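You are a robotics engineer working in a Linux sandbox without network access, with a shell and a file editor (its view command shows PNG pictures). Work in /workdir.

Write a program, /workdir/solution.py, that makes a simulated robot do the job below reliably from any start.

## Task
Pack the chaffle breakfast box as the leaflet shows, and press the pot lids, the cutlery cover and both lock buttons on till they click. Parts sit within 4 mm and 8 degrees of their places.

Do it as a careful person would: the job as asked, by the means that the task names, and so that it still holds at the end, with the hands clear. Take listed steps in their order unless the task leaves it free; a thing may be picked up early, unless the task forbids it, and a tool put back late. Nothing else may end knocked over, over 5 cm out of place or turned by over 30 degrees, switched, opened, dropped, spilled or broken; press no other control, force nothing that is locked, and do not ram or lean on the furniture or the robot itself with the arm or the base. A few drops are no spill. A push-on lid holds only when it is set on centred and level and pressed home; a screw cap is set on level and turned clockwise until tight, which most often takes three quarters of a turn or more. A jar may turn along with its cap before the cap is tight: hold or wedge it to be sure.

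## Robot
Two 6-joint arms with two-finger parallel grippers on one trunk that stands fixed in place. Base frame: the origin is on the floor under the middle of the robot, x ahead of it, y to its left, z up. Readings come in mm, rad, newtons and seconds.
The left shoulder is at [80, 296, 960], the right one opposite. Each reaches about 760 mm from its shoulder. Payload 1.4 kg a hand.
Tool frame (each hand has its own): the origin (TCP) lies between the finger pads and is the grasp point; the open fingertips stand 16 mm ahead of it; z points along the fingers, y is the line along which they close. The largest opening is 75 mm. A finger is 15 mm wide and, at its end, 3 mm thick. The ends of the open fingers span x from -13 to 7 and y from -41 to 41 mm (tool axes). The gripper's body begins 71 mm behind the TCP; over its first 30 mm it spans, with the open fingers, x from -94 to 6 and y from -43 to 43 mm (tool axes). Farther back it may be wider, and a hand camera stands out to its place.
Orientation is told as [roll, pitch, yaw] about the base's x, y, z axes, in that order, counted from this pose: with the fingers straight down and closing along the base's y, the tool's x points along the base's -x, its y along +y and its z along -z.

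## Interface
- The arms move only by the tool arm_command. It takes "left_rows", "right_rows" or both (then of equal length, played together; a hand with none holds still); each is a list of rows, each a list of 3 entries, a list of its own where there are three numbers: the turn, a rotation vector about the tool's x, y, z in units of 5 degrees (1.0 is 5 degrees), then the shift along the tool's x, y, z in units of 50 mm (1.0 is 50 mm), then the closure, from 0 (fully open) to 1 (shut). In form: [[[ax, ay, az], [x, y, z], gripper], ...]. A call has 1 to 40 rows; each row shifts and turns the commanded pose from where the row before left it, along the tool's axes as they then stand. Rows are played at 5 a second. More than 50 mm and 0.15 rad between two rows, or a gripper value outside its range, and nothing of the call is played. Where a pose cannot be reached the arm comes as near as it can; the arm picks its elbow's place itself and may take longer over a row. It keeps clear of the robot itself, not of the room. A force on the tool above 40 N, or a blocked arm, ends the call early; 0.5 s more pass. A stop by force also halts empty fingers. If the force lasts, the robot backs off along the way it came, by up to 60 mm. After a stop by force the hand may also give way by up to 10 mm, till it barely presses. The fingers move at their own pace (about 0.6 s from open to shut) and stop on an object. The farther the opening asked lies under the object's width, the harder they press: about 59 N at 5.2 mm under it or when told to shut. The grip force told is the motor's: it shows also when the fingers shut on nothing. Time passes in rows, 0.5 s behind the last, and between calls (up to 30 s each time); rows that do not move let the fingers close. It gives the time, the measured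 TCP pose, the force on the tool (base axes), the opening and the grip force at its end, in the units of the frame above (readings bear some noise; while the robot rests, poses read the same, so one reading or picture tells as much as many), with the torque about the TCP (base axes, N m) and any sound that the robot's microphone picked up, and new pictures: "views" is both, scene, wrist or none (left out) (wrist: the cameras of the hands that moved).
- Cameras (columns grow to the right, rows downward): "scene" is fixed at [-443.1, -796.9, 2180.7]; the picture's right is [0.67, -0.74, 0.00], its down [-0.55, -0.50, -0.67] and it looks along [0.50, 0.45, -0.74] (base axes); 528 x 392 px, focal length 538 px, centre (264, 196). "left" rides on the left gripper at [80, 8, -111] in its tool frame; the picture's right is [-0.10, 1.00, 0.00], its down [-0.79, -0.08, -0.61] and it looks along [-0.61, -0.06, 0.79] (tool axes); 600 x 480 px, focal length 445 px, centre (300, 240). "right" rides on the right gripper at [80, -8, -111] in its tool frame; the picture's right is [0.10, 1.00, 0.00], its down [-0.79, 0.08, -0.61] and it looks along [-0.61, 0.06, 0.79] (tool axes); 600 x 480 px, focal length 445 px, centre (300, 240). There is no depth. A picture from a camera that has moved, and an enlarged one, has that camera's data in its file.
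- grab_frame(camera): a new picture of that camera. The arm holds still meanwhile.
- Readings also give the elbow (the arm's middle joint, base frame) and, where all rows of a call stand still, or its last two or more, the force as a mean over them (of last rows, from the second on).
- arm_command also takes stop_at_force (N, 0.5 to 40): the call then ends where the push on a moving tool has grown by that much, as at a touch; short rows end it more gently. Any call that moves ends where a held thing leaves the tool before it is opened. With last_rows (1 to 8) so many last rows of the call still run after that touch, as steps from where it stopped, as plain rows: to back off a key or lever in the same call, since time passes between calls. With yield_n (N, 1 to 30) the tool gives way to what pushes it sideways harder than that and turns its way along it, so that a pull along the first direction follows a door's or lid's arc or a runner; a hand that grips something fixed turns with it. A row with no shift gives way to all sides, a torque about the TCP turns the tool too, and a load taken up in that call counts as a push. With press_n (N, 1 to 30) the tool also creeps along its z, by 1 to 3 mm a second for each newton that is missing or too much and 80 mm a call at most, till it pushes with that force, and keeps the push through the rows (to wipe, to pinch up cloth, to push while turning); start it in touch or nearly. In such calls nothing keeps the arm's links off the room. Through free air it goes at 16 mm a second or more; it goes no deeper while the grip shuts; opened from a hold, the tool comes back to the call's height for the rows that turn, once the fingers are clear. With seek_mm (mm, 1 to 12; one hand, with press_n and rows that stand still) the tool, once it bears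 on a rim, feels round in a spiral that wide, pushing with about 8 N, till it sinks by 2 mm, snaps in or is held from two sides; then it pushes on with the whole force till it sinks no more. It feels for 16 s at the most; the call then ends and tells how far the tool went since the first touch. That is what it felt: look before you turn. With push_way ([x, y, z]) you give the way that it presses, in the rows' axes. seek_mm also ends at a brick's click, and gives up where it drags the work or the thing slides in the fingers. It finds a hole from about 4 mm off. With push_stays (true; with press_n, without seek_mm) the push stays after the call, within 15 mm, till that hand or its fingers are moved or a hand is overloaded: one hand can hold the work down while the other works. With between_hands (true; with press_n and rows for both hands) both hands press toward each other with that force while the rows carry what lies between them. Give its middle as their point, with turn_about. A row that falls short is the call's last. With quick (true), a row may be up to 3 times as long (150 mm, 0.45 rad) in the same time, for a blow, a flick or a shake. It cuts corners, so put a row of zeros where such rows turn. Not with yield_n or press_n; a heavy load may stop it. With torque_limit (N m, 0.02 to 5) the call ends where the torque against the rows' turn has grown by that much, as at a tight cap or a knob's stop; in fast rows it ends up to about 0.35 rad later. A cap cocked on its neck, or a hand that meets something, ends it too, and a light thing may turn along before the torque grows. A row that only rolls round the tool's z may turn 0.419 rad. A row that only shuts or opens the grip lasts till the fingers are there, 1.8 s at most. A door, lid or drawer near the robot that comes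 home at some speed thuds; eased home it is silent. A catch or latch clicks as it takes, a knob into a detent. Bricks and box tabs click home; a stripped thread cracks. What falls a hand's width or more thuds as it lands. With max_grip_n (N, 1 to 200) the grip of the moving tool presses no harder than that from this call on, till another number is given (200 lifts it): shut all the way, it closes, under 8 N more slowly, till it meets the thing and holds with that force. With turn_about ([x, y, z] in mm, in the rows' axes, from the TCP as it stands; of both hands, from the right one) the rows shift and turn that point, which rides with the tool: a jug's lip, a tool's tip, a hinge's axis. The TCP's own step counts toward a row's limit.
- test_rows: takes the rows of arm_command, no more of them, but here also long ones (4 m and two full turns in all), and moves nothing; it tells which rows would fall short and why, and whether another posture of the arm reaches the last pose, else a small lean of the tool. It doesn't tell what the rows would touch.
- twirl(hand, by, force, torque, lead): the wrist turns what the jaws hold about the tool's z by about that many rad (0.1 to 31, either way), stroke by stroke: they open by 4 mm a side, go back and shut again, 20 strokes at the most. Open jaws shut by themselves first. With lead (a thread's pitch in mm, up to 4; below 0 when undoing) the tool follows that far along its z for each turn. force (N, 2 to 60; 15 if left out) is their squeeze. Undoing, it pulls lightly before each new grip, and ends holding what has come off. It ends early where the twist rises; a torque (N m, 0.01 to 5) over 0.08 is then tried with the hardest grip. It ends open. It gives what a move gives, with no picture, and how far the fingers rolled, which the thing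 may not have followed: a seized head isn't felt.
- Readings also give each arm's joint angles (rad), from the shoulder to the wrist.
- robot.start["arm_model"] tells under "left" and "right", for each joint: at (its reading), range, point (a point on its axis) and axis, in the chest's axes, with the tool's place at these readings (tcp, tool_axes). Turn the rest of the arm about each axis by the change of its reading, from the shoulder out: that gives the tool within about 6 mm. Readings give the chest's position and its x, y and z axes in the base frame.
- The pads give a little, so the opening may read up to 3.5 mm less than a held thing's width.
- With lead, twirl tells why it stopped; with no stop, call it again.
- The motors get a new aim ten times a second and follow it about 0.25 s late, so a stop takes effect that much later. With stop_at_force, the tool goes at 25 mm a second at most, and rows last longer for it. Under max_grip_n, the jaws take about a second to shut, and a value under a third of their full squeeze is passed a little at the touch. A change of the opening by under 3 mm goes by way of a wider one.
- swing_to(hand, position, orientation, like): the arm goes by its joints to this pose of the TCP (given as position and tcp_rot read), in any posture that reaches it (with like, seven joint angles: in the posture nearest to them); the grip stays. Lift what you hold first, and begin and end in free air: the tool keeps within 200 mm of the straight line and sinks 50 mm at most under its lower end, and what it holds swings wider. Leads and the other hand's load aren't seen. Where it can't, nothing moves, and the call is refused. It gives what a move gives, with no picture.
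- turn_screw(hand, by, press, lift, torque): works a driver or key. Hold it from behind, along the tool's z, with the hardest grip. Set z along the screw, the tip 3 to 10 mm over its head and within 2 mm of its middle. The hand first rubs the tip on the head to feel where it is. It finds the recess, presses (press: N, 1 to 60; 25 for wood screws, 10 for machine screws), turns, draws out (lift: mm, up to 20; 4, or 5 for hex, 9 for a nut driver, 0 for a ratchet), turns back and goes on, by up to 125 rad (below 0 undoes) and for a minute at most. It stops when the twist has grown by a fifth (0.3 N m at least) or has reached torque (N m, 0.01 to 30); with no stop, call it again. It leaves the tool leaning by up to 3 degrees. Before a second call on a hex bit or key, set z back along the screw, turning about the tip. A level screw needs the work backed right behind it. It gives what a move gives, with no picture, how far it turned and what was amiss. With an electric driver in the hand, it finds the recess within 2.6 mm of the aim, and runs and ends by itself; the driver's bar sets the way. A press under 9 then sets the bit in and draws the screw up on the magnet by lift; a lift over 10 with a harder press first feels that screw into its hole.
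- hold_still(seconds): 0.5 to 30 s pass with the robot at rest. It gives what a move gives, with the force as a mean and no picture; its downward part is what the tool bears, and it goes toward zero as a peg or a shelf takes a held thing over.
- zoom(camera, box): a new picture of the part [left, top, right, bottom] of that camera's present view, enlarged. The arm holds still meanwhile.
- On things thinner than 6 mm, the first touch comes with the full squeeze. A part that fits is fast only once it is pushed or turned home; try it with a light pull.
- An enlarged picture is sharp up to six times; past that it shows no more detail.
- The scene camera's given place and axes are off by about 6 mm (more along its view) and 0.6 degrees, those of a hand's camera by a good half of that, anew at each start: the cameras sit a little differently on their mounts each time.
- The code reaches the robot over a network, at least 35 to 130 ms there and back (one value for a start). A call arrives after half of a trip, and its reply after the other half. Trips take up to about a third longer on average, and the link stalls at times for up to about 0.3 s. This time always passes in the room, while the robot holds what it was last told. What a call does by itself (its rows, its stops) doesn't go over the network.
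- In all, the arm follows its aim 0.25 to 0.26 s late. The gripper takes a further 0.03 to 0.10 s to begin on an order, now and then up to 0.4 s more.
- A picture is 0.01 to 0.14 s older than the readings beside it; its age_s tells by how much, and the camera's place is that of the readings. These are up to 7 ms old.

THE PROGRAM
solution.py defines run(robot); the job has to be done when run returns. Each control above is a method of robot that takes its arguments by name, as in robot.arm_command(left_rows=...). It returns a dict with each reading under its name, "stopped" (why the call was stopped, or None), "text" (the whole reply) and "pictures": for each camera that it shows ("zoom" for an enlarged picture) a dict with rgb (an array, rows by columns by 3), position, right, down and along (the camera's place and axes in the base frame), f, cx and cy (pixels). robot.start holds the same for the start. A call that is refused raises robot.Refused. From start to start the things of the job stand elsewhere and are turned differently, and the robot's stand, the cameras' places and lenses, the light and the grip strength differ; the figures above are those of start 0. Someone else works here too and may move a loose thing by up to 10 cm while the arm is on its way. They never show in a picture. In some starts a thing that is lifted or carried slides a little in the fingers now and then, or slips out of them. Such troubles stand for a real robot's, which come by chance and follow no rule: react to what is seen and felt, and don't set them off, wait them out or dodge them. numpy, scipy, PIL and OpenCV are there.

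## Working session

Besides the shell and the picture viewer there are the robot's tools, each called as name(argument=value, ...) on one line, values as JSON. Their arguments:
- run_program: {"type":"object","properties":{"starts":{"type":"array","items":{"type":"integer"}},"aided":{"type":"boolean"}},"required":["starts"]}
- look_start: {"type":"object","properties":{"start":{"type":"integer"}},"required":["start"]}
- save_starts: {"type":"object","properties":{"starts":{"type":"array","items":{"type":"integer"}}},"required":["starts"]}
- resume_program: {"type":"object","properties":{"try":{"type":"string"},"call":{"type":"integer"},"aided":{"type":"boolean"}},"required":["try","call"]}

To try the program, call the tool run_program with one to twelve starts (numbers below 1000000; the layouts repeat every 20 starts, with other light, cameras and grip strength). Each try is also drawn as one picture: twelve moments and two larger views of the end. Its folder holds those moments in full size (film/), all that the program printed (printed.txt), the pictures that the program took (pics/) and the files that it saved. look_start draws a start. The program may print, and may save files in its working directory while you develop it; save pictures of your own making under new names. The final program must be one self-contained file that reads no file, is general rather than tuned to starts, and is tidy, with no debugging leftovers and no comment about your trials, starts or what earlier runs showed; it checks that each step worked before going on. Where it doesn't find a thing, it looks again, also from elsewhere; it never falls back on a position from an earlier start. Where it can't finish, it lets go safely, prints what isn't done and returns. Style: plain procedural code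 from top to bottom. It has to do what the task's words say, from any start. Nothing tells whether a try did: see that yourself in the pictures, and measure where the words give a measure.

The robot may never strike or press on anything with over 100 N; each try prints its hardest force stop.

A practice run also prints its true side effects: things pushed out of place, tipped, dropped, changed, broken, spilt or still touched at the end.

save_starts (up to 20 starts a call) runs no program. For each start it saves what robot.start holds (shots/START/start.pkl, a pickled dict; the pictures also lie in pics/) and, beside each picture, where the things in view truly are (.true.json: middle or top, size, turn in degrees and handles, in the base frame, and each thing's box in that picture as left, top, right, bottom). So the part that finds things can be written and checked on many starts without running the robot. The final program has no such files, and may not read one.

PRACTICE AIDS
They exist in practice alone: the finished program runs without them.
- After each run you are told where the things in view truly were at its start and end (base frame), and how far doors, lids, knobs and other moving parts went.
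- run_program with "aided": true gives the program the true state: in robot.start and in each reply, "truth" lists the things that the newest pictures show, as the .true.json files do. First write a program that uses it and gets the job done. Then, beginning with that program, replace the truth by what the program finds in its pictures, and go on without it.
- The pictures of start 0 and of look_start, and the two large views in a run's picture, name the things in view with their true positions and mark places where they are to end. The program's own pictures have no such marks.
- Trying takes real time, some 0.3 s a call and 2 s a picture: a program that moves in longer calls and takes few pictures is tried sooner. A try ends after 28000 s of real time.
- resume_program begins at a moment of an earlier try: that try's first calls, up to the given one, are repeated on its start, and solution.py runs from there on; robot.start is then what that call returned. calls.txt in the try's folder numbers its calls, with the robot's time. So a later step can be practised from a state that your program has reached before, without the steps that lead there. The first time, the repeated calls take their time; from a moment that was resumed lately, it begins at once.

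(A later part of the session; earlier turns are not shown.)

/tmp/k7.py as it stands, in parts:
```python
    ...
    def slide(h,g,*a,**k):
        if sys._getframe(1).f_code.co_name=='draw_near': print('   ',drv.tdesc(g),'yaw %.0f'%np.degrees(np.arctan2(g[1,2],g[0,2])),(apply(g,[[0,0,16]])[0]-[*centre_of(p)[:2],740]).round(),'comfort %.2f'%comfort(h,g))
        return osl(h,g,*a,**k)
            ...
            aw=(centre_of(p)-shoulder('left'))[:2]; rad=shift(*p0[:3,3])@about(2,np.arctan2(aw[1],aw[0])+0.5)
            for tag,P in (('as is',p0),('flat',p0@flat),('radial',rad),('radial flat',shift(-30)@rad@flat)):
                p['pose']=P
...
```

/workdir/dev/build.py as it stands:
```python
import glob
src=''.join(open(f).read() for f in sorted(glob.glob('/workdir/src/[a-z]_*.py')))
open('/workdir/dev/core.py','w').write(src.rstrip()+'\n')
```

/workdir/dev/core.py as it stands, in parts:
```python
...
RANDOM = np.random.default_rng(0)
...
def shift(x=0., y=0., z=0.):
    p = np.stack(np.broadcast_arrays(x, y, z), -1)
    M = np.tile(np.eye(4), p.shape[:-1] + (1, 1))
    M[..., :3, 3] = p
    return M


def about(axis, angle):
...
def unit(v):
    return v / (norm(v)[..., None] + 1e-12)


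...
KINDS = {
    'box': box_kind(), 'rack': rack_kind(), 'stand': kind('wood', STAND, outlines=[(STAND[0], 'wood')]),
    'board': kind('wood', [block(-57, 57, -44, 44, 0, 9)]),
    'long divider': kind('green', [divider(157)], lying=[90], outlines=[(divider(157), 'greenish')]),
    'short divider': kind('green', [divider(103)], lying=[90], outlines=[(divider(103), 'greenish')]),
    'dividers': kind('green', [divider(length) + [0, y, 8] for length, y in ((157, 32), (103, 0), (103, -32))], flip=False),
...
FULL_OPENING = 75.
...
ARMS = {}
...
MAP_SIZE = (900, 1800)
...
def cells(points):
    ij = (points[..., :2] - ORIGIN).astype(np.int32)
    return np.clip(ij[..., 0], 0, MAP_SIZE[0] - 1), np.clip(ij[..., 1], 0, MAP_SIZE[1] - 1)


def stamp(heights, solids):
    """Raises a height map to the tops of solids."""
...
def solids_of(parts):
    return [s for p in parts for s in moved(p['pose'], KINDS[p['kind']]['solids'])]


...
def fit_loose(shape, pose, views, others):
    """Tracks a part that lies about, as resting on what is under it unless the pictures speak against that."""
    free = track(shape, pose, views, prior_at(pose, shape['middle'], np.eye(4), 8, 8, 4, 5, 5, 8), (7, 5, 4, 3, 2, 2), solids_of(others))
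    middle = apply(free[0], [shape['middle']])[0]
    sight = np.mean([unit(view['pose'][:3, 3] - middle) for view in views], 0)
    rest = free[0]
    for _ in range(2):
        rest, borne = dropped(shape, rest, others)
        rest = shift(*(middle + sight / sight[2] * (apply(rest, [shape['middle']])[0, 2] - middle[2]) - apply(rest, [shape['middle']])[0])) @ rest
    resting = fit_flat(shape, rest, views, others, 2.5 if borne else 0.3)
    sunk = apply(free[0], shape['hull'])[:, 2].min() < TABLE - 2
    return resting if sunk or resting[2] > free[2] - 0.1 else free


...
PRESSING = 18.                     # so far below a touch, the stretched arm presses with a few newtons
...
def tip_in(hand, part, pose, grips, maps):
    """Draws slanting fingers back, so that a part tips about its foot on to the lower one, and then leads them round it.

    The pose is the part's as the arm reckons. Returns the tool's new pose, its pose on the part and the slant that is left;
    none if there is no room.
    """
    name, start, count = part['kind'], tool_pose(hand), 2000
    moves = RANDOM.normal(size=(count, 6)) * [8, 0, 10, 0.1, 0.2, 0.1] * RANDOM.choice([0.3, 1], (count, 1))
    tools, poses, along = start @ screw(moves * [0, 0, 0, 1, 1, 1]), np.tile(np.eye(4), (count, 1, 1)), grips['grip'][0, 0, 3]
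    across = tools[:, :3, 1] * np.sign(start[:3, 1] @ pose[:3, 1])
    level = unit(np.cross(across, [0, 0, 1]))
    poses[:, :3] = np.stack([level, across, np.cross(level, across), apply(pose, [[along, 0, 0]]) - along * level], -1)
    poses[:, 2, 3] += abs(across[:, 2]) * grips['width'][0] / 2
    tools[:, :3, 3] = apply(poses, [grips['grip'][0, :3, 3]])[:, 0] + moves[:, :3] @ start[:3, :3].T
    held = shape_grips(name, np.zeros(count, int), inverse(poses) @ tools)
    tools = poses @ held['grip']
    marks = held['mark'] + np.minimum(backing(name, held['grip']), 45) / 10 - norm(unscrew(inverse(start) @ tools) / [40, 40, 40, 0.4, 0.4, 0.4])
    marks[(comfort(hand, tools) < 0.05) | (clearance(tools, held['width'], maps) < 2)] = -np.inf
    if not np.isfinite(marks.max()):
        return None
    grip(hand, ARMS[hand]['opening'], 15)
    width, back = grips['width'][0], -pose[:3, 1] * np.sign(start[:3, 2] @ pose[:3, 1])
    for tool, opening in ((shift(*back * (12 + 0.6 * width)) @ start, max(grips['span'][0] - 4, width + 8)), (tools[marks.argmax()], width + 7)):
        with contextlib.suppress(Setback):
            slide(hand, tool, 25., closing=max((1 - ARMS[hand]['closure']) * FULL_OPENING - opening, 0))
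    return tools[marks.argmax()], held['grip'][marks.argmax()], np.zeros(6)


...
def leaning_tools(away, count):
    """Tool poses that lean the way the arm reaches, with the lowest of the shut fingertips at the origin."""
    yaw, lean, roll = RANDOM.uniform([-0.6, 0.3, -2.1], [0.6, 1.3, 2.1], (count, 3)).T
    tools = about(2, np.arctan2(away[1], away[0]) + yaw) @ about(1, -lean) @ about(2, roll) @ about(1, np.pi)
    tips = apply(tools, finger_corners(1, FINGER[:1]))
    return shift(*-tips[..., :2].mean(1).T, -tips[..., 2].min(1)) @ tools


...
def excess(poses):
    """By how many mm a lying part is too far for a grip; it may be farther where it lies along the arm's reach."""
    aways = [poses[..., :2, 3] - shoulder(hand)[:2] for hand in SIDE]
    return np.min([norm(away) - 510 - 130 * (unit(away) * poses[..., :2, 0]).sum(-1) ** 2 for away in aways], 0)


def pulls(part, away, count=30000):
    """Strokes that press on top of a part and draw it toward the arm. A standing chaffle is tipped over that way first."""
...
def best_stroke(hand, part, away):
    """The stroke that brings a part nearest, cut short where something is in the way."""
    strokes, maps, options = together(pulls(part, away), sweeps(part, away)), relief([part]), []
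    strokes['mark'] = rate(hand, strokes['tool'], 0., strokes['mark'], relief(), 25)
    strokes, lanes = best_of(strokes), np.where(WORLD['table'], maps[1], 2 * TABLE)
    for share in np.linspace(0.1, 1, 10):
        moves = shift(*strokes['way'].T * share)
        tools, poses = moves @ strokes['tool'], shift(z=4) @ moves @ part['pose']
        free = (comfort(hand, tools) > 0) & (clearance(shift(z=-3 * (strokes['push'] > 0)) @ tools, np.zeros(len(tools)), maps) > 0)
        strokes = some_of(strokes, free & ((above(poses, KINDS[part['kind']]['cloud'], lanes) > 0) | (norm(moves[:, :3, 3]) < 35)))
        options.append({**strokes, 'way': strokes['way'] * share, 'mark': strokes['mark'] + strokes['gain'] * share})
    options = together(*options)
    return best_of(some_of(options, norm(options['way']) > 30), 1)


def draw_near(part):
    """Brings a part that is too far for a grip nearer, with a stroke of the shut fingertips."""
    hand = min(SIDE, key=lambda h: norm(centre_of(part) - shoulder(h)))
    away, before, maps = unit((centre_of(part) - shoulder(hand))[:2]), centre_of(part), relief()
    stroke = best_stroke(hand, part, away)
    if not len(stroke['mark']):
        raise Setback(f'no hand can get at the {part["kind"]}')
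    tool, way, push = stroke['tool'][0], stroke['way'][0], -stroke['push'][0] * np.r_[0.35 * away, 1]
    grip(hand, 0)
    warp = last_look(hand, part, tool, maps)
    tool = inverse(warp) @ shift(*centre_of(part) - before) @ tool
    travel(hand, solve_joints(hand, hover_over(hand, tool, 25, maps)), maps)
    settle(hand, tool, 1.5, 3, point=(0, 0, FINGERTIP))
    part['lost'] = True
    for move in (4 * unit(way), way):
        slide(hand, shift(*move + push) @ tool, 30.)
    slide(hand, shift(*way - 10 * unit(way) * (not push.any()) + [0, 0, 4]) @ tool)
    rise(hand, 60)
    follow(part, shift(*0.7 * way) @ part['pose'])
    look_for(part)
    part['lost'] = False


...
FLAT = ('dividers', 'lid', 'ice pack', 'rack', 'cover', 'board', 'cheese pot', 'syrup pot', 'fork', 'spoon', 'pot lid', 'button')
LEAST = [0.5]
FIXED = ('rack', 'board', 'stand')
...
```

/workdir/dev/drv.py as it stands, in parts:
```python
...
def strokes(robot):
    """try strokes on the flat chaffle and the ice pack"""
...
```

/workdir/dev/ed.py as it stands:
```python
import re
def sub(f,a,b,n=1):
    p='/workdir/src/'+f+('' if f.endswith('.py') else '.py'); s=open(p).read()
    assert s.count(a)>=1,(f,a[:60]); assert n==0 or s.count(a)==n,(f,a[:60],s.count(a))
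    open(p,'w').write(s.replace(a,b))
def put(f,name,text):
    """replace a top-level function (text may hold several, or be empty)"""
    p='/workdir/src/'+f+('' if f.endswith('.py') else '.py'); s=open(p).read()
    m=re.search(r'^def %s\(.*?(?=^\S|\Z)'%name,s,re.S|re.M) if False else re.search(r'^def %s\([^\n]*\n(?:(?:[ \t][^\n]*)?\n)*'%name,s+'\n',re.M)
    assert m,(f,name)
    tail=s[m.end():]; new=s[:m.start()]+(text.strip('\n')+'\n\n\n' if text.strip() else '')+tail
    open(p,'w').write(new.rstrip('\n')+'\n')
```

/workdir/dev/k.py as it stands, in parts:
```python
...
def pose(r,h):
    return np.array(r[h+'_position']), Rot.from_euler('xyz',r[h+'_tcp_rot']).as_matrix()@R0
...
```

run_program(starts=[46,39,32,66,59,52])

```text
start 46: the program ran to its end; ended at 851 s after 496 calls; force stops 0; side effects: none; picture: runs/029_start46/film.png
truly, at the start (base frame, mm): breakfast box middle [578.0, 1.0, 778.0], turned -85.0 degrees; long divider middle [670.0, 250.0, 775.0], turned -84.0 degrees; short divider middle [638.0, 247.0, 775.0], turned -84.0 degrees; short divider middle [607.0, 243.0, 775.0], turned -84.0 degrees; ice pack middle [601.0, 481.0, 766.0], turned -43.0 degrees; chaffle half middle [357.0, 311.0, 763.0], turned 7.0 degrees; chaffle half middle [392.0, 153.0, 763.0], turned 178.0 degrees; chaffle half middle [778.0, 141.0, 763.0], turned 77.0 degrees; chaffle half middle [523.0, 460.0, 763.0], turned 105.0 degrees; sausage link middle [695.0, 397.0, 750.0], turned -13.0 degrees; sausage link middle [529.0, 351.0, 750.0], turned -52.0 degrees; syrup pot middle [423.0, 74.0, 759.0], turned 50.0 degrees; cream cheese pot middle [352.0, 4.0, 759.0], turned -95.0 degrees; breakfast box lid middle [598.0, -300.0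, 748.0], turned -90.0 degrees; travel fork middle [313.0, -379.0, 744.0], turned -85.0 degrees; travel spoon middle [379.0, -323.0, 744.0], turned -99.0 degrees
truly, at the end (base frame, mm): breakfast box middle [434.0, -6.0, 778.0], turned -84.0 degrees; long divider middle [432.0, -7.0, 771.0], turned 7.0 degrees; short divider middle [475.0, 53.0, 771.0], turned -83.0 degrees; ice pack middle [601.0, 481.0, 766.0], turned -43.0 degrees; chaffle half middle [356.0, 316.0, 763.0], turned 7.0 degrees; chaffle half middle [392.0, 153.0, 763.0], turned 178.0 degrees; chaffle half middle [731.0, 145.0, 746.0], turned 79.0 degrees; chaffle half middle [523.0, 460.0, 763.0], turned 105.0 degrees; sausage link middle [695.0, 397.0, 750.0], turned -13.0 degrees; sausage link middle [529.0, 351.0, 750.0], turned -52.0 degrees; cream cheese pot middle [392.0, -442.0, 759.0], turned -165.0 degrees; breakfast box lid middle [598.0, -300.0, 748.0], turned -90.0 degrees; travel fork middle [313.0, -379.0, 744.0], turned -85.0 degrees; travel spoon middle [379.0, -323.0, 744.0], turned -99.0 degrees; cutlery cover middle [460.0, -314.0, 746.0], turned -86.0 degrees; lock button middle [482.0, -436.0, 747.0], turned -53.0 degrees
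[('chaffle', 737, 'no hand can get hold of the chaffle')]

start 39: the program ran to its end; ended at 543 s after 288 calls; force stops 0; side effects: none; picture: runs/029_start39/film.png
truly, at the start (base frame, mm): breakfast box middle [552.0, -79.0, 778.0], turned -96.0 degrees; long divider middle [755.0, 113.0, 775.0], turned -77.0 degrees; short divider middle [724.0, 106.0, 775.0], turned -77.0 degrees; short divider middle [693.0, 99.0, 775.0], turned -77.0 degrees; ice pack middle [704.0, 275.0, 766.0], turned -130.0 degrees; chaffle half middle [356.0, 198.0, 769.0], turned 42.0 degrees; chaffle half middle [552.0, 195.0, 763.0], turned 108.0 degrees; chaffle half middle [789.0, 364.0, 763.0], turned 115.0 degrees; sausage link middle [364.0, 335.0, 756.0], turned -44.0 degrees; sausage link middle [440.0, 234.0, 759.0], turned 86.0 degrees; syrup pot middle [375.0, -122.0, 759.0], turned 110.0 degrees; cream cheese pot middle [378.0, -15.0, 759.0], turned 81.0 degrees; breakfast box lid middle [590.0, -386.0, 748.0], turned -89.0 degrees; travel fork middle [393.0, -435.0, 744.0], turned -90.0 degrees; travel spoon middle [348.0, -453.0, 744.0], turned -95.0 degrees; pot lid middle [387.0, -281.0, 745.0], turned -140.0 degrees
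truly, at the end (base frame, mm): breakfast box middle [552.0, -79.0, 778.0], turned -96.0 degrees; long divider middle [755.0, 113.0, 775.0], turned -77.0 degrees; short divider middle [724.0, 106.0, 775.0], turned -77.0 degrees; short divider middle [693.0, 99.0, 775.0], turned -77.0 degrees; ice pack middle [518.0, 329.0, 766.0], turned -95.0 degrees; chaffle half middle [438.0, 410.0, 763.0], turned -7.0 degrees; chaffle half middle [356.0, 198.0, 769.0], turned 42.0 degrees; chaffle half middle [552.0, 195.0, 763.0], turned 108.0 degrees; chaffle half middle [757.0, 354.0, 746.0], turned 116.0 degrees; sausage link middle [364.0, 335.0, 756.0], turned -44.0 degrees; sausage link middle [440.0, 234.0, 759.0], turned 86.0 degrees; syrup pot middle [375.0, -122.0, 759.0], turned 110.0 degrees; cream cheese pot middle [378.0, -15.0, 759.0], turned 81.0 degrees; breakfast box lid middle [590.0, -386.0, 748.0], turned -89.0 degrees; travel fork middle [393.0, -435.0, 744.0], turned -90.0 degrees; travel spoon middle [348.0, -453.0, 744.0], turned -95.0 degrees
time up

start 32: the program ran to its end; ended at 594 s after 388 calls; force stops 0; side effects: none; picture: runs/029_start32/film.png
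truly, at the start (base frame, mm): breakfast box middle [557.0, 116.0, 778.0], turned -87.0 degrees; long divider middle [662.0, 366.0, 775.0], turned -92.0 degrees; short divider middle [630.0, 367.0, 775.0], turned -92.0 degrees; short divider middle [598.0, 368.0, 775.0], turned -92.0 degrees; ice pack middle [801.0, 348.0, 766.0], turned -72.0 degrees; chaffle half middle [356.0, 458.0, 763.0], turned -109.0 degrees; chaffle half middle [328.0, 347.0, 763.0], turned 100.0 degrees; chaffle half middle [427.0, 187.0, 763.0], turned 82.0 degrees; chaffle half middle [550.0, 588.0, 763.0], turned 60.0 degrees; sausage link middle [430.0, 463.0, 759.0], turned -78.0 degrees; sausage link middle [522.0, 473.0, 750.0], turned -141.0 degrees; syrup pot middle [361.0, 220.0, 759.0], turned 162.0 degrees; cream cheese pot middle [399.0, 49.0, 759.0], turned -102.0 degrees; breakfast box lid middle [597.0, -177.0, 748.0], turned -91.0 degrees; travel fork middle [391.0, -279.0, 744.0], turned -90.0 degrees; travel spoon middle [348.0, -251.0, 744.0], turned -85.0 degrees
truly, at the end (base frame, mm): breakfast box middle [464.0, 164.0, 778.0], turned -88.0 degrees; long divider middle [464.0, 164.0, 771.0], turned -177.0 degrees; short divider middle [509.0, 220.0, 771.0], turned 93.0 degrees; short divider middle [462.0, 109.0, 771.0], turned 93.0 degrees; ice pack middle [443.0, 595.0, 766.0], turned 176.0 degrees; chaffle half middle [332.0, 224.0, 763.0], turned -88.0 degrees; chaffle half middle [550.0, 588.0, 763.0], turned 60.0 degrees; sausage link middle [430.0, 463.0, 759.0], turned -78.0 degrees; sausage link middle [522.0, 473.0, 750.0], turned -141.0 degrees; cream cheese pot middle [341.0, 0.0, 759.0], turned -79.0 degrees; breakfast box lid middle [597.0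, -177.0, 748.0], turned -91.0 degrees; travel fork middle [391.0, -279.0, 744.0], turned -90.0 degrees; pot lid middle [386.0, -55.0, 745.0], turned -90.0 degrees; pot lid middle [426.0, -121.0, 745.0], turned 174.0 degrees; cutlery cover middle [463.0, -246.0, 746.0], turned -92.0 degrees; lock button middle [354.0, 120.0, 747.0], turned 126.0 degrees
[('ice pack', 750, 'ok', 0)]

start 66: the program ran to its end; ended at 524 s after 354 calls; force stops 0; side effects: none; picture: runs/029_start66/film.png
truly, at the start (base frame, mm): breakfast box middle [578.0, 0.0, 778.0], turned -85.0 degrees; long divider middle [670.0, 250.0, 775.0], turned -84.0 degrees; short divider middle [638.0, 247.0, 775.0], turned -84.0 degrees; short divider middle [607.0, 243.0, 775.0], turned -84.0 degrees; ice pack middle [601.0, 481.0, 766.0], turned -43.0 degrees; chaffle half middle [357.0, 311.0, 763.0], turned 7.0 degrees; chaffle half middle [392.0, 152.0, 763.0], turned 178.0 degrees; chaffle half middle [778.0, 140.0, 763.0], turned 77.0 degrees; chaffle half middle [523.0, 460.0, 763.0], turned 105.0 degrees; sausage link middle [695.0, 397.0, 750.0], turned -13.0 degrees; sausage link middle [529.0, 351.0, 750.0], turned -52.0 degrees; syrup pot middle [423.0, 74.0, 759.0], turned 50.0 degrees; cream cheese pot middle [352.0, 4.0, 759.0], turned -95.0 degrees; breakfast box lid middle [598.0, -300.0, 748.0], turned -90.0 degrees; travel fork middle [312.0, -379.0, 744.0], turned -85.0 degrees; travel spoon middle [379.0, -323.0, 744.0], turned -99.0 degrees
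truly, at the end (base frame, mm): breakfast box middle [436.0, -9.0, 778.0], turned -85.0 degrees; long divider middle [436.0, -10.0, 771.0], turned 5.0 degrees; short divider middle [480.0, 49.0, 771.0], turned -85.0 degrees; short divider middle [436.0, -64.0, 771.0], turned -85.0 degrees; ice pack middle [601.0, 481.0, 766.0], turned -43.0 degrees; chaffle half middle [357.0, 311.0, 763.0], turned 7.0 degrees; chaffle half middle [392.0, 152.0, 763.0], turned 178.0 degrees; chaffle half middle [334.0, 236.0, 763.0], turned 94.0 degrees; chaffle half middle [523.0, 460.0, 763.0], turned 105.0 degrees; sausage link middle [695.0, 397.0, 750.0], turned -13.0 degrees; sausage link middle [529.0, 351.0, 750.0], turned -52.0 degrees; cream cheese pot middle [402.0, -441.0, 759.0], turned -168.0 degrees; breakfast box lid middle [598.0, -300.0, 748.0], turned -90.0 degrees; travel fork middle [312.0, -379.0, 744.0], turned -85.0 degrees; travel spoon middle [379.0, -323.0, 744.0], turned -99.0 degrees; pot lid middle [405.0, -183.0, 745.0], turned -116.0 degrees
[('chaffle', 738, 'ok', 0)]

start 59: the program ran to its end; ended at 412 s after 235 calls; force stops 0; side effects: none; picture: runs/029_start59/film.png
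truly, at the start (base frame, mm): breakfast box middle [552.0, -79.0, 778.0], turned -96.0 degrees; long divider middle [755.0, 113.0, 775.0], turned -77.0 degrees; short divider middle [724.0, 106.0, 775.0], turned -77.0 degrees; short divider middle [693.0, 99.0, 775.0], turned -77.0 degrees; ice pack middle [704.0, 275.0, 766.0], turned -130.0 degrees; chaffle half middle [438.0, 410.0, 763.0], turned -7.0 degrees; chaffle half middle [356.0, 198.0, 769.0], turned 42.0 degrees; chaffle half middle [552.0, 195.0, 763.0], turned 108.0 degrees; chaffle half middle [789.0, 364.0, 763.0], turned 115.0 degrees; sausage link middle [364.0, 335.0, 756.0], turned -44.0 degrees; sausage link middle [440.0, 234.0, 759.0], turned 86.0 degrees; syrup pot middle [375.0, -122.0, 759.0], turned 110.0 degrees; cream cheese pot middle [378.0, -15.0, 759.0], turned 81.0 degrees; breakfast box lid middle [590.0, -386.0, 748.0], turned -89.0 degrees; travel fork middle [393.0, -435.0, 744.0], turned -90.0 degrees; travel spoon middle [348.0, -453.0, 744.0], turned -95.0 degrees
truly, at the end (base frame, mm): breakfast box middle [552.0, -79.0, 778.0], turned -96.0 degrees; long divider middle [755.0, 113.0, 775.0], turned -77.0 degrees; short divider middle [724.0, 106.0, 775.0], turned -77.0 degrees; short divider middle [693.0, 99.0, 775.0], turned -77.0 degrees; ice pack middle [704.0, 275.0, 766.0], turned -130.0 degrees; chaffle half middle [438.0, 410.0, 763.0], turned -7.0 degrees; chaffle half middle [356.0, 198.0, 769.0], turned 42.0 degrees; chaffle half middle [552.0, 195.0, 763.0], turned 108.0 degrees; chaffle half middle [789.0, 364.0, 763.0], turned 115.0 degrees; sausage link middle [364.0, 335.0, 756.0], turned -44.0 degrees; sausage link middle [440.0, 234.0, 759.0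], turned 86.0 degrees; syrup pot middle [375.0, -122.0, 759.0], turned 110.0 degrees; cream cheese pot middle [378.0, -15.0, 759.0], turned 81.0 degrees; breakfast box lid middle [590.0, -386.0, 748.0], turned -89.0 degrees; travel fork middle [393.0, -435.0, 744.0], turned -90.0 degrees; travel spoon middle [348.0, -453.0, 744.0], turned -95.0 degrees
FAILED

start 52: the program ran to its end; ended at 551 s after 337 calls; force stops 0; side effects: none; picture: runs/029_start52/film.png
truly, at the start (base frame, mm): breakfast box middle [557.0, 116.0, 778.0], turned -87.0 degrees; long divider middle [662.0, 366.0, 775.0], turned -92.0 degrees; short divider middle [630.0, 367.0, 775.0], turned -92.0 degrees; short divider middle [598.0, 368.0, 775.0], turned -92.0 degrees; ice pack middle [801.0, 348.0, 766.0], turned -72.0 degrees; chaffle half middle [356.0, 458.0, 763.0], turned -109.0 degrees; chaffle half middle [328.0, 347.0, 763.0], turned 100.0 degrees; chaffle half middle [427.0, 187.0, 763.0], turned 82.0 degrees; chaffle half middle [550.0, 588.0, 763.0], turned 60.0 degrees; sausage link middle [430.0, 463.0, 759.0], turned -78.0 degrees; sausage link middle [522.0, 473.0, 750.0], turned -141.0 degrees; syrup pot middle [361.0, 220.0, 759.0], turned 162.0 degrees; cream cheese pot middle [399.0, 49.0, 759.0], turned -102.0 degrees; breakfast box lid middle [597.0, -177.0, 748.0], turned -91.0 degrees; travel fork middle [391.0, -279.0, 744.0], turned -90.0 degrees; travel spoon middle [348.0, -251.0, 744.0], turned -85.0 degrees
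truly, at the end (base frame, mm): breakfast box middle [459.0, 166.0, 778.0], turned -87.0 degrees; long divider middle [459.0, 166.0, 771.0], turned -177.0 degrees; short divider middle [503.0, 223.0, 771.0], turned 94.0 degrees; short divider middle [457.0, 110.0, 771.0], turned 93.0 degrees; ice pack middle [842.0, 356.0, 766.0], turned -66.0 degrees; chaffle half middle [356.0, 458.0, 763.0], turned -109.0 degrees; chaffle half middle [328.0, 347.0, 763.0], turned 100.0 degrees; chaffle half middle [325.0, 239.0, 763.0], turned 88.0 degrees; chaffle half middle [550.0, 588.0, 763.0], turned 60.0 degrees; sausage link middle [430.0, 463.0, 759.0], turned -78.0 degrees; sausage link middle [522.0, 473.0, 750.0], turned -141.0 degrees; syrup pot middle [353.0, 582.0, 759.0], turned -76.0 degrees; cream cheese pot middle [339.0, -6.0, 759.0], turned -139.0 degrees; breakfast box lid middle [597.0, -177.0, 748.0], turned -91.0 degrees; travel fork middle [391.0, -279.0, 744.0], turned -90.0 degrees; travel spoon middle [348.0, -251.0, 744.0], turned -85.0 degrees
[('ice pack', 750, 'no hand can get at the ice pack')]
```

```bash
cd /workdir; for s in 46 39 32 ; do echo "== $s"; sed -n '/FAR/,$p' runs/029_start$s/log.txt | grep -vE "find_again|way_down|look_for|observe|settle" | cut -c1-170 | head -48; done
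```

```text
== 46
 449.2 c297 p73 ##### FAR chaffle 737.18
 449.2 c297 p73 draw_near chaffle [774. 145. 763.] [-0.  0.  1.] -103
 463.7 c305 p74  slide -> lean65 roll62 yaw -24 [771. 145. 768.] [ 6.3 -1.5 18.2] [ 4. -1.  2.]
 467.1 c306 p74  slide -> lean65 roll62 yaw -24 [720. 152. 768.] [-0.6  1.4 -3.9] [ 2. -1. -3.]
 468.4 c307 p74  slide -> lean65 roll62 yaw -24 [729. 150. 796.] [-0.   0.7 -2.3] [-1.  0. -1.]
 492.4 c318 p79 draw_near -> [745. 150. 746.] [-0.  1.  0.] -103
 492.4 c318 p79 draw_near chaffle [745. 150. 746.] [-0.  1.  0.] -103
 504.1 c324 p80  slide -> lean50 roll50 yaw -13 [734. 145. 736.] [11.2 -1.2 15.4] [ 5. -1.  0.]
 510.7 c325 p80  slide -> lean50 roll50 yaw -13 [603. 113. 736.] [5.7 0.2 7. ] [ 3.  0. -1.]
 511.7 c326 p80  slide -> lean50 roll50 yaw -13 [611. 111. 764.] [ 0.6  0.8 -0.6] [-0.  0. -2.]
 533.9 c337 p85 draw_near -> [738. 149. 746.] [0. 1. 0.] -103
 533.9 c337 p85 draw_near chaffle [738. 149. 746.] [0. 1. 0.] -103
 548.5 c343 p86  slide -> lean51 roll51 yaw -22 [720. 158. 736.] [10.4 -1.9 15.7] [ 4. -0.  2.]
 555.8 c344 p86  slide -> lean51 roll51 yaw -22 [566. 118. 736.] [10.2  0.7 12.8] [ 3.  1. -0.]
 557.1 c345 p86  slide -> lean51 roll51 yaw -22 [574. 116. 764.] [-0.9 -0.2 -0.7] [ 1.  1. -3.]
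 571.1 c356 p91 draw_near -> [736. 149. 746.] [0. 1. 0.] -103
 571.1 c356 p91 draw_near chaffle [736. 149. 746.] [0. 1. 0.] -103
 584.2 c362 p92  slide -> lean51 roll51 yaw -20 [727. 162. 736.] [11.1 -1.9 16.2] [ 6. -0. -1.]
 591.6 c363 p92  slide -> lean51 roll51 yaw -20 [578. 128. 736.] [5.6 0.7 5.9] [ 3.  0. -4.]
 592.9 c364 p92  slide -> lean51 roll51 yaw -20 [587. 126. 764.] [-0.5  0.3 -0.3] [-1. -0. -2.]
 605.5 c375 p97 draw_near -> [731. 149. 746.] [-0.  1.  0.] -102
 605.5 c375 p97 draw_near chaffle [731. 149. 746.] [-0.  1.  0.] -102
 623.6 c383 p98  slide -> lean43 roll42 yaw -20 [722. 152. 736.] [10.5 -1.1 17.1] [ 5. -1.  0.]
 631.1 c384 p98  slide -> lean43 roll42 yaw -20 [583. 123. 736.] [5.1 2.1 5.4] [ 2. -0. -2.]
 632.1 c385 p98  slide -> lean43 roll42 yaw -20 [592. 121. 764.] [0.5 1.3 0.5] [ 4. -2. -5.]
 648.8 c394 p102 draw_near -> [729. 149. 749.] [0.  1.  0.1] -103
 648.8 c394 p102 draw_near chaffle [729. 149. 749.] [0.  1.  0.1] -103
 664.3 c400 p103  slide -> lean47 roll47 yaw -20 [707. 160. 740.] [ 8.6 -1.4 11.4] [-8.  0.  3.]
 671.5 c401 p103  slide -> lean47 roll47 yaw -20 [548. 124. 740.] [4.8 1.2 3.9] [ 3. -1. -1.]
 672.8 c402 p103  slide -> lean47 roll47 yaw -20 [557. 122. 768.] [0.1 1.  0.4] [-2.  1. -1.]
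 688.1 c413 p108 draw_near -> [731. 148. 746.] [-0.  1.  0.] -102
 688.1 c413 p108 draw_near chaffle [731. 148. 746.] [-0.  1.  0.] -102
 700.4 c419 p109  slide -> lean46 roll29 yaw -28 [715. 155. 737.] [12.2 -1.7 17.6] [-3.  1.  1.]
 708.4 c420 p109  slide -> lean46 roll29 yaw -28 [554. 130. 737.] [10.   1.8  8.9] [3. 1. 0.]
 709.6 c421 p109  slide -> lean46 roll29 yaw -28 [562. 129. 765.] [ 1.3 -0.  -0.5] [-1.  0. -1.]
 725.9 c432 p114 draw_near -> [731. 148. 746.] [-0.  1.  0.] -102
 725.9 c432 p114 draw_near chaffle [731. 148. 746.] [-0.  1.  0.] -102
 737.9 c438 p115  slide -> lean46 roll46 yaw -12 [716. 155. 736.] [10.7 -1.  15.9] [-0.  1.  2.]
 744.3 c439 p115  slide -> lean46 roll46 yaw -12 [581. 118. 736.] [5.7 0.8 3.9] [ 2.  0. -1.]
 745.6 c440 p115  slide -> lean46 roll46 yaw -12 [589. 116. 764.] [ 1.7  0.6 -0.5] [-2.  1. -2.]
 758.6 c451 p120 draw_near -> [730. 149. 746.] [-0.  1.  0.] -102
 758.6 c451 p120 draw_near chaffle [730. 149. 746.] [-0.  1.  0.] -102
 771.8 c457 p121  slide -> lean47 roll47 yaw -19 [722. 159. 736.] [10.3 -1.4 15.4] [-3.  1.  3.]
 779.4 c458 p121  slide -> lean47 roll47 yaw -19 [565. 106. 736.] [ 5.4 -2.   5.7] [-2.  1.  2.]
 780.7 c459 p121  slide -> lean47 roll47 yaw -19 [573. 104. 764.] [-0.6 -1.7 -1. ] [-1.  1. -4.]
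 795.8 c470 p126 draw_near -> [727. 148. 746.] [0. 1. 0.] -102
 795.8 c470 p126 recover !!! no hand can get hold of the chaffle [0.0, 29.4]
 816.3 c480 p131 recover !!! no hand can get hold of the chaffle [0.0, 29.4]
== 39
 142.4 c75 p34 ##### FAR ice pack 659.90
 142.4 c75 p34 grab left ice pack [718. 280. 766.] mark 9.78 which 0 span 28  lean50 roll11 at [47.  0. 41.] slant [11.  0. -2.]
 157.2 c83 p35  lower -> [21.3 10.6  0. ] left -1.69 F [-8.  3.  2.] xy [-1.1 -0.1]
 159.6 c85 p35 grab -> opening 23.60
 161.1 c87 p36 set_down left ice pack [535. 335. 740.] drop 0.00 lean49 roll0
 172.9 c96 p37  lower -> [-3.5] left -1.03 F [ 1. -1.  1.] xy [0.3 0.3]
 176.2 c99 p37 ##### FAR chaffle 748.05
 176.2 c99 p37 draw_near chaffle [803. 370. 763.] [-0.  0.  1.] -64
 190.7 c106 p38  slide -> lean74 roll71 yaw 20 [798. 370. 771.] [ 2.3  1.8 14. ] [1. 0. 2.]
 194.1 c107 p38  slide -> lean74 roll71 yaw 20 [750. 352. 771.] [-0.   0.9  2.5] [ 6.  0. -4.]
 195.4 c108 p38  slide -> lean74 roll71 yaw 20 [759. 352. 799.] [0.3 0.2 1.7] [ 4.  0. -3.]
 213.9 c119 p43 draw_near -> [802. 368. 763.] [0. 0. 1.] -64
 213.9 c119 p43 draw_near chaffle [802. 368. 763.] [0. 0. 1.] -64
 225.6 c125 p44  slide -> lean69 roll69 yaw -9 [798. 371. 767.] [ 5.5  1.6 18.2] [-1.  1.  2.]
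 229.2 c126 p44  slide -> lean69 roll69 yaw -9 [751. 353. 767.] [-0.8  0.3 -0.4] [ 3.  0. -2.]
 230.5 c127 p44  slide -> lean69 roll69 yaw -9 [759. 353. 795.] [-1.2  0.3 -1. ] [ 6. -0. -4.]
 248.2 c138 p49 draw_near -> [802. 368. 763.] [-0.  0.  1.] -64
 248.2 c138 p49 draw_near chaffle [802. 368. 763.] [-0.  0.  1.] -64
 264.5 c144 p50  slide -> lean72 roll72 yaw -7 [798. 370. 767.] [ 5.5  1.5 18.3] [ 1. -0.  3.]
 268.1 c145 p50  slide -> lean72 roll72 yaw -7 [752. 349. 767.] [-0.4  1.1 -1.7] [-0. -1. -1.]
 269.3 c146 p50  slide -> lean72 roll72 yaw -7 [760. 349. 795.] [1.4 0.3 0.1] [-2.  0. -1.]
 288.7 c157 p55 draw_near -> [803. 369. 763.] [-0.  0.  1.] -64
 288.7 c157 p55 draw_near chaffle [803. 369. 763.] [-0.  0.  1.] -64
 302.5 c164 p56  slide -> lean70 roll67 yaw 22 [799. 370. 770.] [ 4.1  1.1 14.5] [-5. -1.  3.]
 306.0 c165 p56  slide -> lean70 roll67 yaw 22 [755. 346. 770.] [ 0.2  0.5 -2.4] [ 2.  0. -3.]
 307.2 c166 p56  slide -> lean70 roll67 yaw 22 [763. 346. 798.] [1.2 0.2 0. ] [-0. -1. -1.]
 329.3 c177 p61 draw_near -> [802. 369. 763.] [-0.  0.  1.] -64
 329.3 c177 p61 draw_near chaffle [802. 369. 763.] [-0.  0.  1.] -64
 344.1 c185 p62  slide -> lean70 roll68 yaw -7 [798. 371. 767.] [ 4.   1.8 18.7] [ 1. -0.  1.]
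 347.4 c186 p62  slide -> lean70 roll68 yaw -7 [753. 347. 767.] [-0.2  0.2 -0.4] [ 2.  1. -1.]
 348.6 c187 p62  slide -> lean70 roll68 yaw -7 [762. 348. 795.] [ 0.8 -0.2  1.4] [-1. -1. -1.]
 371.2 c200 p68 draw_near -> [801. 369. 763.] [-0.  0.  1.] -63
 371.2 c200 p68 draw_near chaffle [801. 369. 763.] [-0.  0.  1.] -63
 383.3 c206 p69  slide -> lean72 roll67 yaw 14 [797. 372. 771.] [ 2.5  1.  14.4] [-6. -2.  6.]
 386.5 c207 p69  slide -> lean72 roll67 yaw 14 [753. 347. 771.] [ 0.   3.5 -0.4] [1. 2. 1.]
 387.8 c208 p69  slide -> lean72 roll67 yaw 14 [761. 348. 799.] [0.5 1.7 1.2] [ 0.  0. -2.]
 405.3 c219 p74 draw_near -> [801. 370. 763.] [-0. -0.  1.] 116
 405.3 c219 p74 draw_near chaffle [801. 370. 763.] [-0. -0.  1.] 116
 418.3 c225 p75  slide -> lean74 roll74 yaw 18 [798. 372. 770.] [ 3.5  2.2 15.6] [4. 0. 1.]
 421.7 c226 p75  slide -> lean74 roll74 yaw 18 [750. 352. 770.] [-0.2  2.1  1.3] [ 3.  1. -2.]
 423.0 c227 p75  slide -> lean74 roll74 yaw 18 [759. 353. 798.] [2.2 1.2 1.4] [-2.  1. -1.]
 443.5 c238 p80 draw_near -> [800. 370. 763.] [ 0. -0.  1.] 116
 443.5 c238 p80 draw_near chaffle [800. 370. 763.] [ 0. -0.  1.] 116
 457.0 c244 p81  slide -> lean65 roll63 yaw -6 [796. 373. 767.] [ 6.2  2.  18.7] [3. 0. 1.]
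 460.5 c245 p81  slide -> lean65 roll63 yaw -6 [750. 351. 767.] [-0.   0.8 -0.1] [ 5.  1. -3.]
 461.8 c246 p81  slide -> lean65 roll63 yaw -6 [759. 352. 795.] [0.9 1.  0.9] [ 6. -0. -4.]
 483.1 c255 p85 draw_near -> [799. 370. 763.] [ 0. -0.  1.] 116
 483.1 c255 p85 draw_near chaffle [799. 370. 763.] [ 0. -0.  1.] 116
== 32
 420.7 c291 p68 ##### FAR ice pack 749.61
 420.7 c291 p68 draw_near ice pack [814. 351. 767.] [ 0. -0.  1.] 109
 439.9 c299 p69  slide -> lean70 roll68 yaw 25 [804. 354. 776.] [ 6.6 -1.6 17.7] [ 2. -1.  1.]
 446.1 c300 p69  slide -> lean70 roll68 yaw 25 [738. 498. 776.] [-1.3  0.4 -4.4] [-2. -1. -1.]
 447.2 c301 p69  slide -> lean70 roll68 yaw 25 [747. 499. 804.] [-1.3  2.7 -1.9] [-0.  0. -2.]
 470.5 c314 p75 draw_near -> [802. 376. 766.] [0. 0. 1.] -74
 470.5 c314 p75 draw_near ice pack [802. 376. 766.] [0. 0. 1.] -74
 482.8 c320 p76  slide -> lean66 roll66 yaw 19 [792. 379. 775.] [ 6.7 -1.5 17.5] [-3.  0.  3.]
 487.4 c321 p76  slide -> lean66 roll66 yaw 19 [752. 481. 775.] [ 1.2 -0.1  3. ] [ 3.  0. -1.]
 488.5 c322 p76  slide -> lean66 roll66 yaw 19 [760. 482. 803.] [-1.5  1.  -2.2] [-1.  1. -1.]
 510.6 c335 p82 draw_near -> [788. 408. 766.] [ 0. -0.  1.] 105
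 510.6 c335 p82 draw_near ice pack [788. 408. 766.] [ 0. -0.  1.] 105
 522.1 c343 p83  slide -> lean60 roll58 yaw -6 [807. 347. 755.] [ 0.1 -3.7 -1.2] [ 4.  1. -2.]
 526.0 c344 p83  slide -> lean60 roll58 yaw -6 [771. 434. 755.] [-1.9 -2.  -2.5] [ 5.  0. -2.]
 526.9 c345 p83  slide -> lean60 roll58 yaw -6 [775. 425. 759.] [-0.7  5.1  0.1] [ 7.  2. -3.]
 549.5 c356 p88 draw_near -> [778. 484. 766.] [0. 0. 1.] -101
 549.5 c356 p88 grab left ice pack [778. 484. 766.] mark 1.19 which 0 span 44 UNSOUND lean64 roll36 at [31.  0. 39.] slant [ 37.  -0. -22.]
 563.3 c366 p89  lower -> [35.3 23.6 11.8  0. ] left -0.08 F [-4. -0.  1.] xy [-0.4  1.2]
 565.6 c369 p89  tip_in
 569.2 c371 p89   slide -> lean64 roll37 yaw 32 [753. 469. 773.] [ 5.3 -0.5  9.4] [ 4.  0. -0.]
 573.6 c372 p89   slide -> lean60 roll32 yaw 41 [769. 488. 776.] [2.2 4.3 7.4] [4. 1. 0.]
 573.6 c372 p89  tip_in -> lean60 roll32 [15.  0. 45.] opening 31.40 [2.2 4.3 7.4]
 575.1 c373 p89 grab -> opening 23.50
 578.7 c377 p90 in_hand True slid [-11.4  -0.2  10.9   1.2  -6.5  -0.1]
 578.7 c377 p90 set_down left ice pack [455. 595. 740.] drop 0.00 lean48 roll1
 590.7 c385 p91  lower -> [-3.5] left -0.28 F [-1.  0.  2.] xy [1.6 1.6]
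```

```bash
cd /workdir; for s in 66 52 ; do echo "== $s"; sed -n '/FAR/,$p' runs/029_start$s/log.txt | grep -vE "find_again|way_down|look_for|settle" | cut -c1-170 | head -24; done; echo == 59; tail -42 runs/029_start59/log.txt | cut -c1-200
```

```text
== 66
 477.1 c323 p78 ##### FAR chaffle 738.20
 477.1 c323 p78 grab left chaffle [776. 144. 763.] mark -1.43 which 0 span 37 UNSOUND lean63 roll41 at [-5.  0. 32.] slant [-45.   0.  33.]
 484.7 c326 p79  observe chaffle s0.99 d[-0.8  1.6 -0.1 -0.2 -0.7  0.8] warp [ 0.   0.1  0.1  0.  -0.  -0. ] 
 491.9 c333 p79  lower -> [34.6 23.1 11.5  0. ] left 2.23 F [ 0. -0.  1.] xy [-0.4 -0. ]
 492.7 c334 p79  tip_in
 496.9 c336 p79   slide -> lean63 roll42 yaw -33 [758. 136. 765.] [ 6.  -0.7 10.1] [ 4. -1. -0.]
 500.7 c337 p79   slide -> lean58 roll39 yaw -39 [766. 131. 756.] [10.  -1.7 21.5] [-10.   3.   4.]
 500.7 c337 p79  tip_in -> lean58 roll39 [ 2.  0. 26.] opening 20.60 [10.  -1.7 21.5]
 502.1 c338 p79 grab -> opening 16.20
 506.3 c342 p80 in_hand True slid [-0.4  0.1 26.   1.   7.6 -2.8]
 506.3 c342 p80 set_down left chaffle [335. 235. 740.] drop 0.00 lean56 roll3
 513.0 c344 p81  observe chaffle s0.83 d[-0.5 -0.   0.8  0.2  0.9 -0. ] warp [ 0.  0. -0.  0.  0.  0.] 
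 520.4 c351 p81  lower -> [-3.5] left 1.97 F [2. 1. 4.] xy [ 1.6 -4.1]
== 52
 476.6 c301 p77 ##### FAR ice pack 750.02
 476.6 c301 p77 grab left ice pack [815. 351. 766.] mark -1.90 which 0 span 51 UNSOUND lean65 roll42 at [32.  0. 36.] slant [-44.   0.  25.]
 484.8 c304 p78  observe ice pack s1.00 d[-1.3  0.7 -0.3 -0.1  0.  -0.7] warp [-0.3  0.6 -0.3  0.1  0.  -0. ] 
 493.8 c312 p78  lower -> [39.5 26.3 13.2  0. ] left 0.40 F [-5. -0.  2.] xy [ 0.5 -0.2]
 494.6 c313 p78  tip_in
 500.4 c315 p78   slide -> lean66 roll43 yaw -16 [788. 364. 771.] [3.9 2.2 7.2] [ 6.  1. -3.]
 504.4 c316 p78   slide -> lean63 roll42 yaw -15 [808. 355. 765.] [ 7.9  4.3 19.3] [0. 1. 2.]
 504.4 c316 p78  tip_in -> lean63 roll42 [26.  0. 33.] opening 32.20 [ 7.9  4.3 19.3]
 508.5 c318 p78 recover !!! the fingers did not shut on the ice pack [72.3, 48.6]
 510.4 c319 p78 grab left ice pack [818. 346. 766.] mark -0.54 which 0 span 41 UNSOUND lean53 roll45 at [34.  0. 42.] slant [-45.   0.  -1.]
 522.6 c323 p79  observe ice pack s0.15 d[0. 0. 0. 0. 0. 0.] warp [ 0. -0. -0.  0. -0.  0.] 
 522.6 c323 p79 recover !!! the ice pack is not where it was [62.3, 48.6]
 540.8 c333 p84 draw_near ice pack [856. 359. 767.] [-0.  0.  1.] -65
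 540.8 c333 p84 GIVING UP no hand can get at the ice pack
== 59
   5.2 c4 p0 find_box
  49.3 c30 p13 find_box -> [570. -75. 740.]
 177.4 c102 p47 look_for pot lid
 224.3 c124 p58  find_anyhow -> pot lid []
 269.3 c149 p70  find_anyhow -> pot lid []
 269.3 c149 p70 recover !!! the pot lid is not to be seen [75.3, 74.9]
 269.3 c149 p70  look_for pot lid
 301.4 c169 p80   find_anyhow -> pot lid []
 336.7 c191 p91   find_anyhow -> pot lid []
 336.7 c191 p91 recover !!! the pot lid is not to be seen [75.3, 74.9]
 336.7 c191 p91  look_for pot lid
 372.9 c213 p102   find_anyhow -> pot lid []
 412.4 c235 p113   find_anyhow -> pot lid []
 412.4 c235 p113 Traceback (most recent call last):
  File "/workdir/dev/drv.py", line 129, in far
    if robot: prepare(robot)
              ~~~~~~~^^^^^^^
  File "/workdir/dev/drv.py", line 105, in prepare
    core.begin(robot); WORLD['tag']='cal'; core.make_ready(); WORLD['tag']='work'; checkpoint(0)
                                           ~~~~~~~~~~~~~~~^^
  File "/workdir/dev/core.py", line 2829, in make_ready
    persist(take_stock, tries=3)
    ~~~~~~~^^^^^^^^^^^^^^^^^^^^^
  File "/workdir/dev/core.py", line 2660, in persist
    raise trouble
  File "/workdir/dev/core.py", line 2656, in persist
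    recover(trouble)
    ~~~~~~~^^^^^^^^^
  File "/workdir/dev/drv.py", line 27, in g
    try: r=f(*a,**k)
           ~^^^^^^^^
  File "/workdir/dev/core.py", line 2646, in recover
    look_for(part)
    ~~~~~~~~^^^^^^
  File "/workdir/dev/drv.py", line 27, in g
    try: r=f(*a,**k)
           ~^^^^^^^^
  File "/workdir/dev/core.py", line 2037, in look_for
    raise Setback(f'the {name} is not to be seen')
core.Setback: the pot lid is not to be seen
```

```bash
cd /workdir; cat > /tmp/p1.py <<'EOF'
import sys; sys.path.insert(0,'/workdir/dev')
from ed import *
put('j_handling','pulls','''def pulls(part, away, count=40000):
    """Strokes that hook the fingertips over the far edge of a part and draw it toward the arm; one that stands tips over that way."""
    tools, heights, middle = leaning_tools(away, count), np.zeros(MAP_SIZE, np.float32), part['pose'] @ shift(*KINDS[part['kind']]['middle'])
    stamp(heights, solids_of([part]))
    aside, beyond, course, length = RANDOM.uniform([-12, 8, -0.7, 40], [12, 26, 0.7, 170], (count, 4)).T
    ahead, stands = unit(tools[:, :2, 2]), middle[2, 2] > 0.9
    spots = middle[:2, 3] + aside[:, None] * ahead[:, ::-1] * [-1, 1]
    inside = (heights[cells(spots[:, None] + np.arange(50)[:, None] * ahead[:, None])] > heights.max() - 4).sum(1)
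    ways = -(about(2, course)[:, :2, :2] @ ahead[..., None])[..., 0] * (60 if stands else length[:, None])
    gain = 12 * abs(unit(ways) @ middle[:2, 1]) if stands else (excess(middle) - excess(shift(*ways.T, 0) @ middle)) / 15
    worth = np.minimum(beyond, 20) / 3 - 8 * tools[:, 2, 2] - abs(aside) / 8 - 5 * course ** 2 - 8
    return dict(tool=shift(*(spots + (inside + beyond)[:, None] * ahead).T, heights.max() + 4) @ tools, way=np.c_[ways, 0 * course],
                push=np.full(count, PRESSING + 4), gain=gain, mark=np.where(inside > 0, worth, -np.inf))
''')
sub('j_handling',"""    for move in (4 * unit(way), way):
        slide(hand, shift(*move + push) @ tool, 30.)
    slide(hand, shift(*way - 10 * unit(way) * (not push.any()) + [0, 0, 4]) @ tool)
""","""    for move in (push, way + push, way + push * [1, 1, 0] - 8 * unit(way) + [0, 0, 4]):
        slide(hand, shift(*move) @ tool, 30.)
""")
sub('j_handling',"""    width, back = grips['width'][0], -pose[:3, 1] * np.sign(start[:3, 2] @ pose[:3, 1])
    for tool, opening in ((shift(*back * (12 + 0.6 * width)) @ start, max(grips['span'][0] - 4, width + 8)), (tools[marks.argmax()], width + 7)):
        with contextlib.suppress(Setback):
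            slide(hand, tool, 25., closing=max((1 - ARMS[hand]['closure']) * FULL_OPENING - opening, 0))
""","""    for _ in range(2):
        with contextlib.suppress(Setback):
            slide(hand, tools[marks.argmax()], 25., closing=max((1 - ARMS[hand]['closure']) * FULL_OPENING - grips['width'][0] - 6, 0))
""")
sub('j_handling',"""Draws slanting fingers back, so that a part tips about its foot on to the lower one, and then leads them round it.""","""Closes slanting fingers while they draw back, so that a part tips about its foot and comes to lie between them.""")
sub('j_handling',"shift(z=-3 * (strokes['push'] > 0)) @ tools, np","shift(z=-strokes['push'] / 5) @ tools, np")
sub('k_job',"LEAST = [0.5]","LEAST = [1.]")
EOF
python3 /tmp/p1.py; python3 dev/build.py; sed -i "s/(('as is',p0),('flat',p0@flat),('radial',rad),('radial flat',shift(-30)@rad@flat))/(('as is',p0),('flat',p0@flat),('flat nearer',shift(-55,-10)@p0@flat))/" /tmp/k7.py; python3 /tmp/k7.py 46,39,32
```

```text
46 chaffle as is [775. 144. 763.] 77 pick -1.6 [False]
    lean63 roll62 yaw 0 [23.  5. 31.] comfort 0.34
    lean63 roll62 yaw 0 [-37.  -0.  31.] comfort 1.00
    lean63 roll62 yaw 0 [-29.   1.  57.] comfort 1.00
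  0.8 s
46 chaffle flat [746. 151. 746.] 77 pick -inf []
no hand can get at the chaffle
  0.5 s
46 chaffle flat nearer [691. 141. 746.] 77 pick -inf []
    lean40 roll38 yaw -5 [36. -2. -3.] comfort 0.89
    lean40 roll38 yaw -5 [-2.  4. -3.] comfort 0.93
    lean40 roll38 yaw -5 [ 6.  3. 23.] comfort 0.93
  0.8 s
39 chaffle as is [803. 369. 763.] 116 pick -1.3 [False]
    lean71 roll69 yaw 24 [16. 16. 31.] comfort 0.33
    lean71 roll69 yaw 24 [-38.  -9.  31.] comfort 1.00
    lean71 roll69 yaw 24 [-31.  -6.  57.] comfort 1.00
  0.7 s
39 chaffle flat [776. 356. 746.] 116 pick -inf []
    lean61 roll60 yaw 17 [20. 18. -3.] comfort 0.74
    lean61 roll60 yaw 17 [-141.   42.   -3.] comfort 1.00
    lean61 roll60 yaw 17 [-133.   41.   23.] comfort 1.00
  0.7 s
39 chaffle flat nearer [721. 346. 746.] 116 pick -inf []
    lean46 roll46 yaw 25 [32. 13. -3.] comfort 1.00
    lean46 roll46 yaw 25 [-129.  -26.   -3.] comfort 1.00
    lean46 roll46 yaw 25 [-121.  -25.   23.] comfort 1.00
  1.0 s
32 ice pack as is [814. 351. 767.] 109 pick -1.7 [False]
    lean73 roll72 yaw 19 [15.  7. 38.] comfort 0.44
    lean73 roll72 yaw 19 [-42. -12.  38.] comfort 1.00
    lean73 roll72 yaw 19 [-35. -10.  64.] comfort 1.00
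  0.7 s
32 ice pack flat [778. 338. 752.] 109 pick -inf []
    lean67 roll56 yaw 29 [33. 26. 10.] comfort 0.40
    lean67 roll56 yaw 29 [-9. -8. 10.] comfort 1.00
    lean67 roll56 yaw 29 [-3. -3. 36.] comfort 1.00
  0.8 s
32 ice pack flat nearer [723. 328. 752.] 109 pick -inf []
    lean46 roll45 yaw 16 [40. 17.  9.] comfort 1.00
    lean46 roll45 yaw 16 [12.  3.  9.] comfort 1.00
    lean46 roll45 yaw 16 [19.  7. 35.] comfort 1.00
  1.0 s
```

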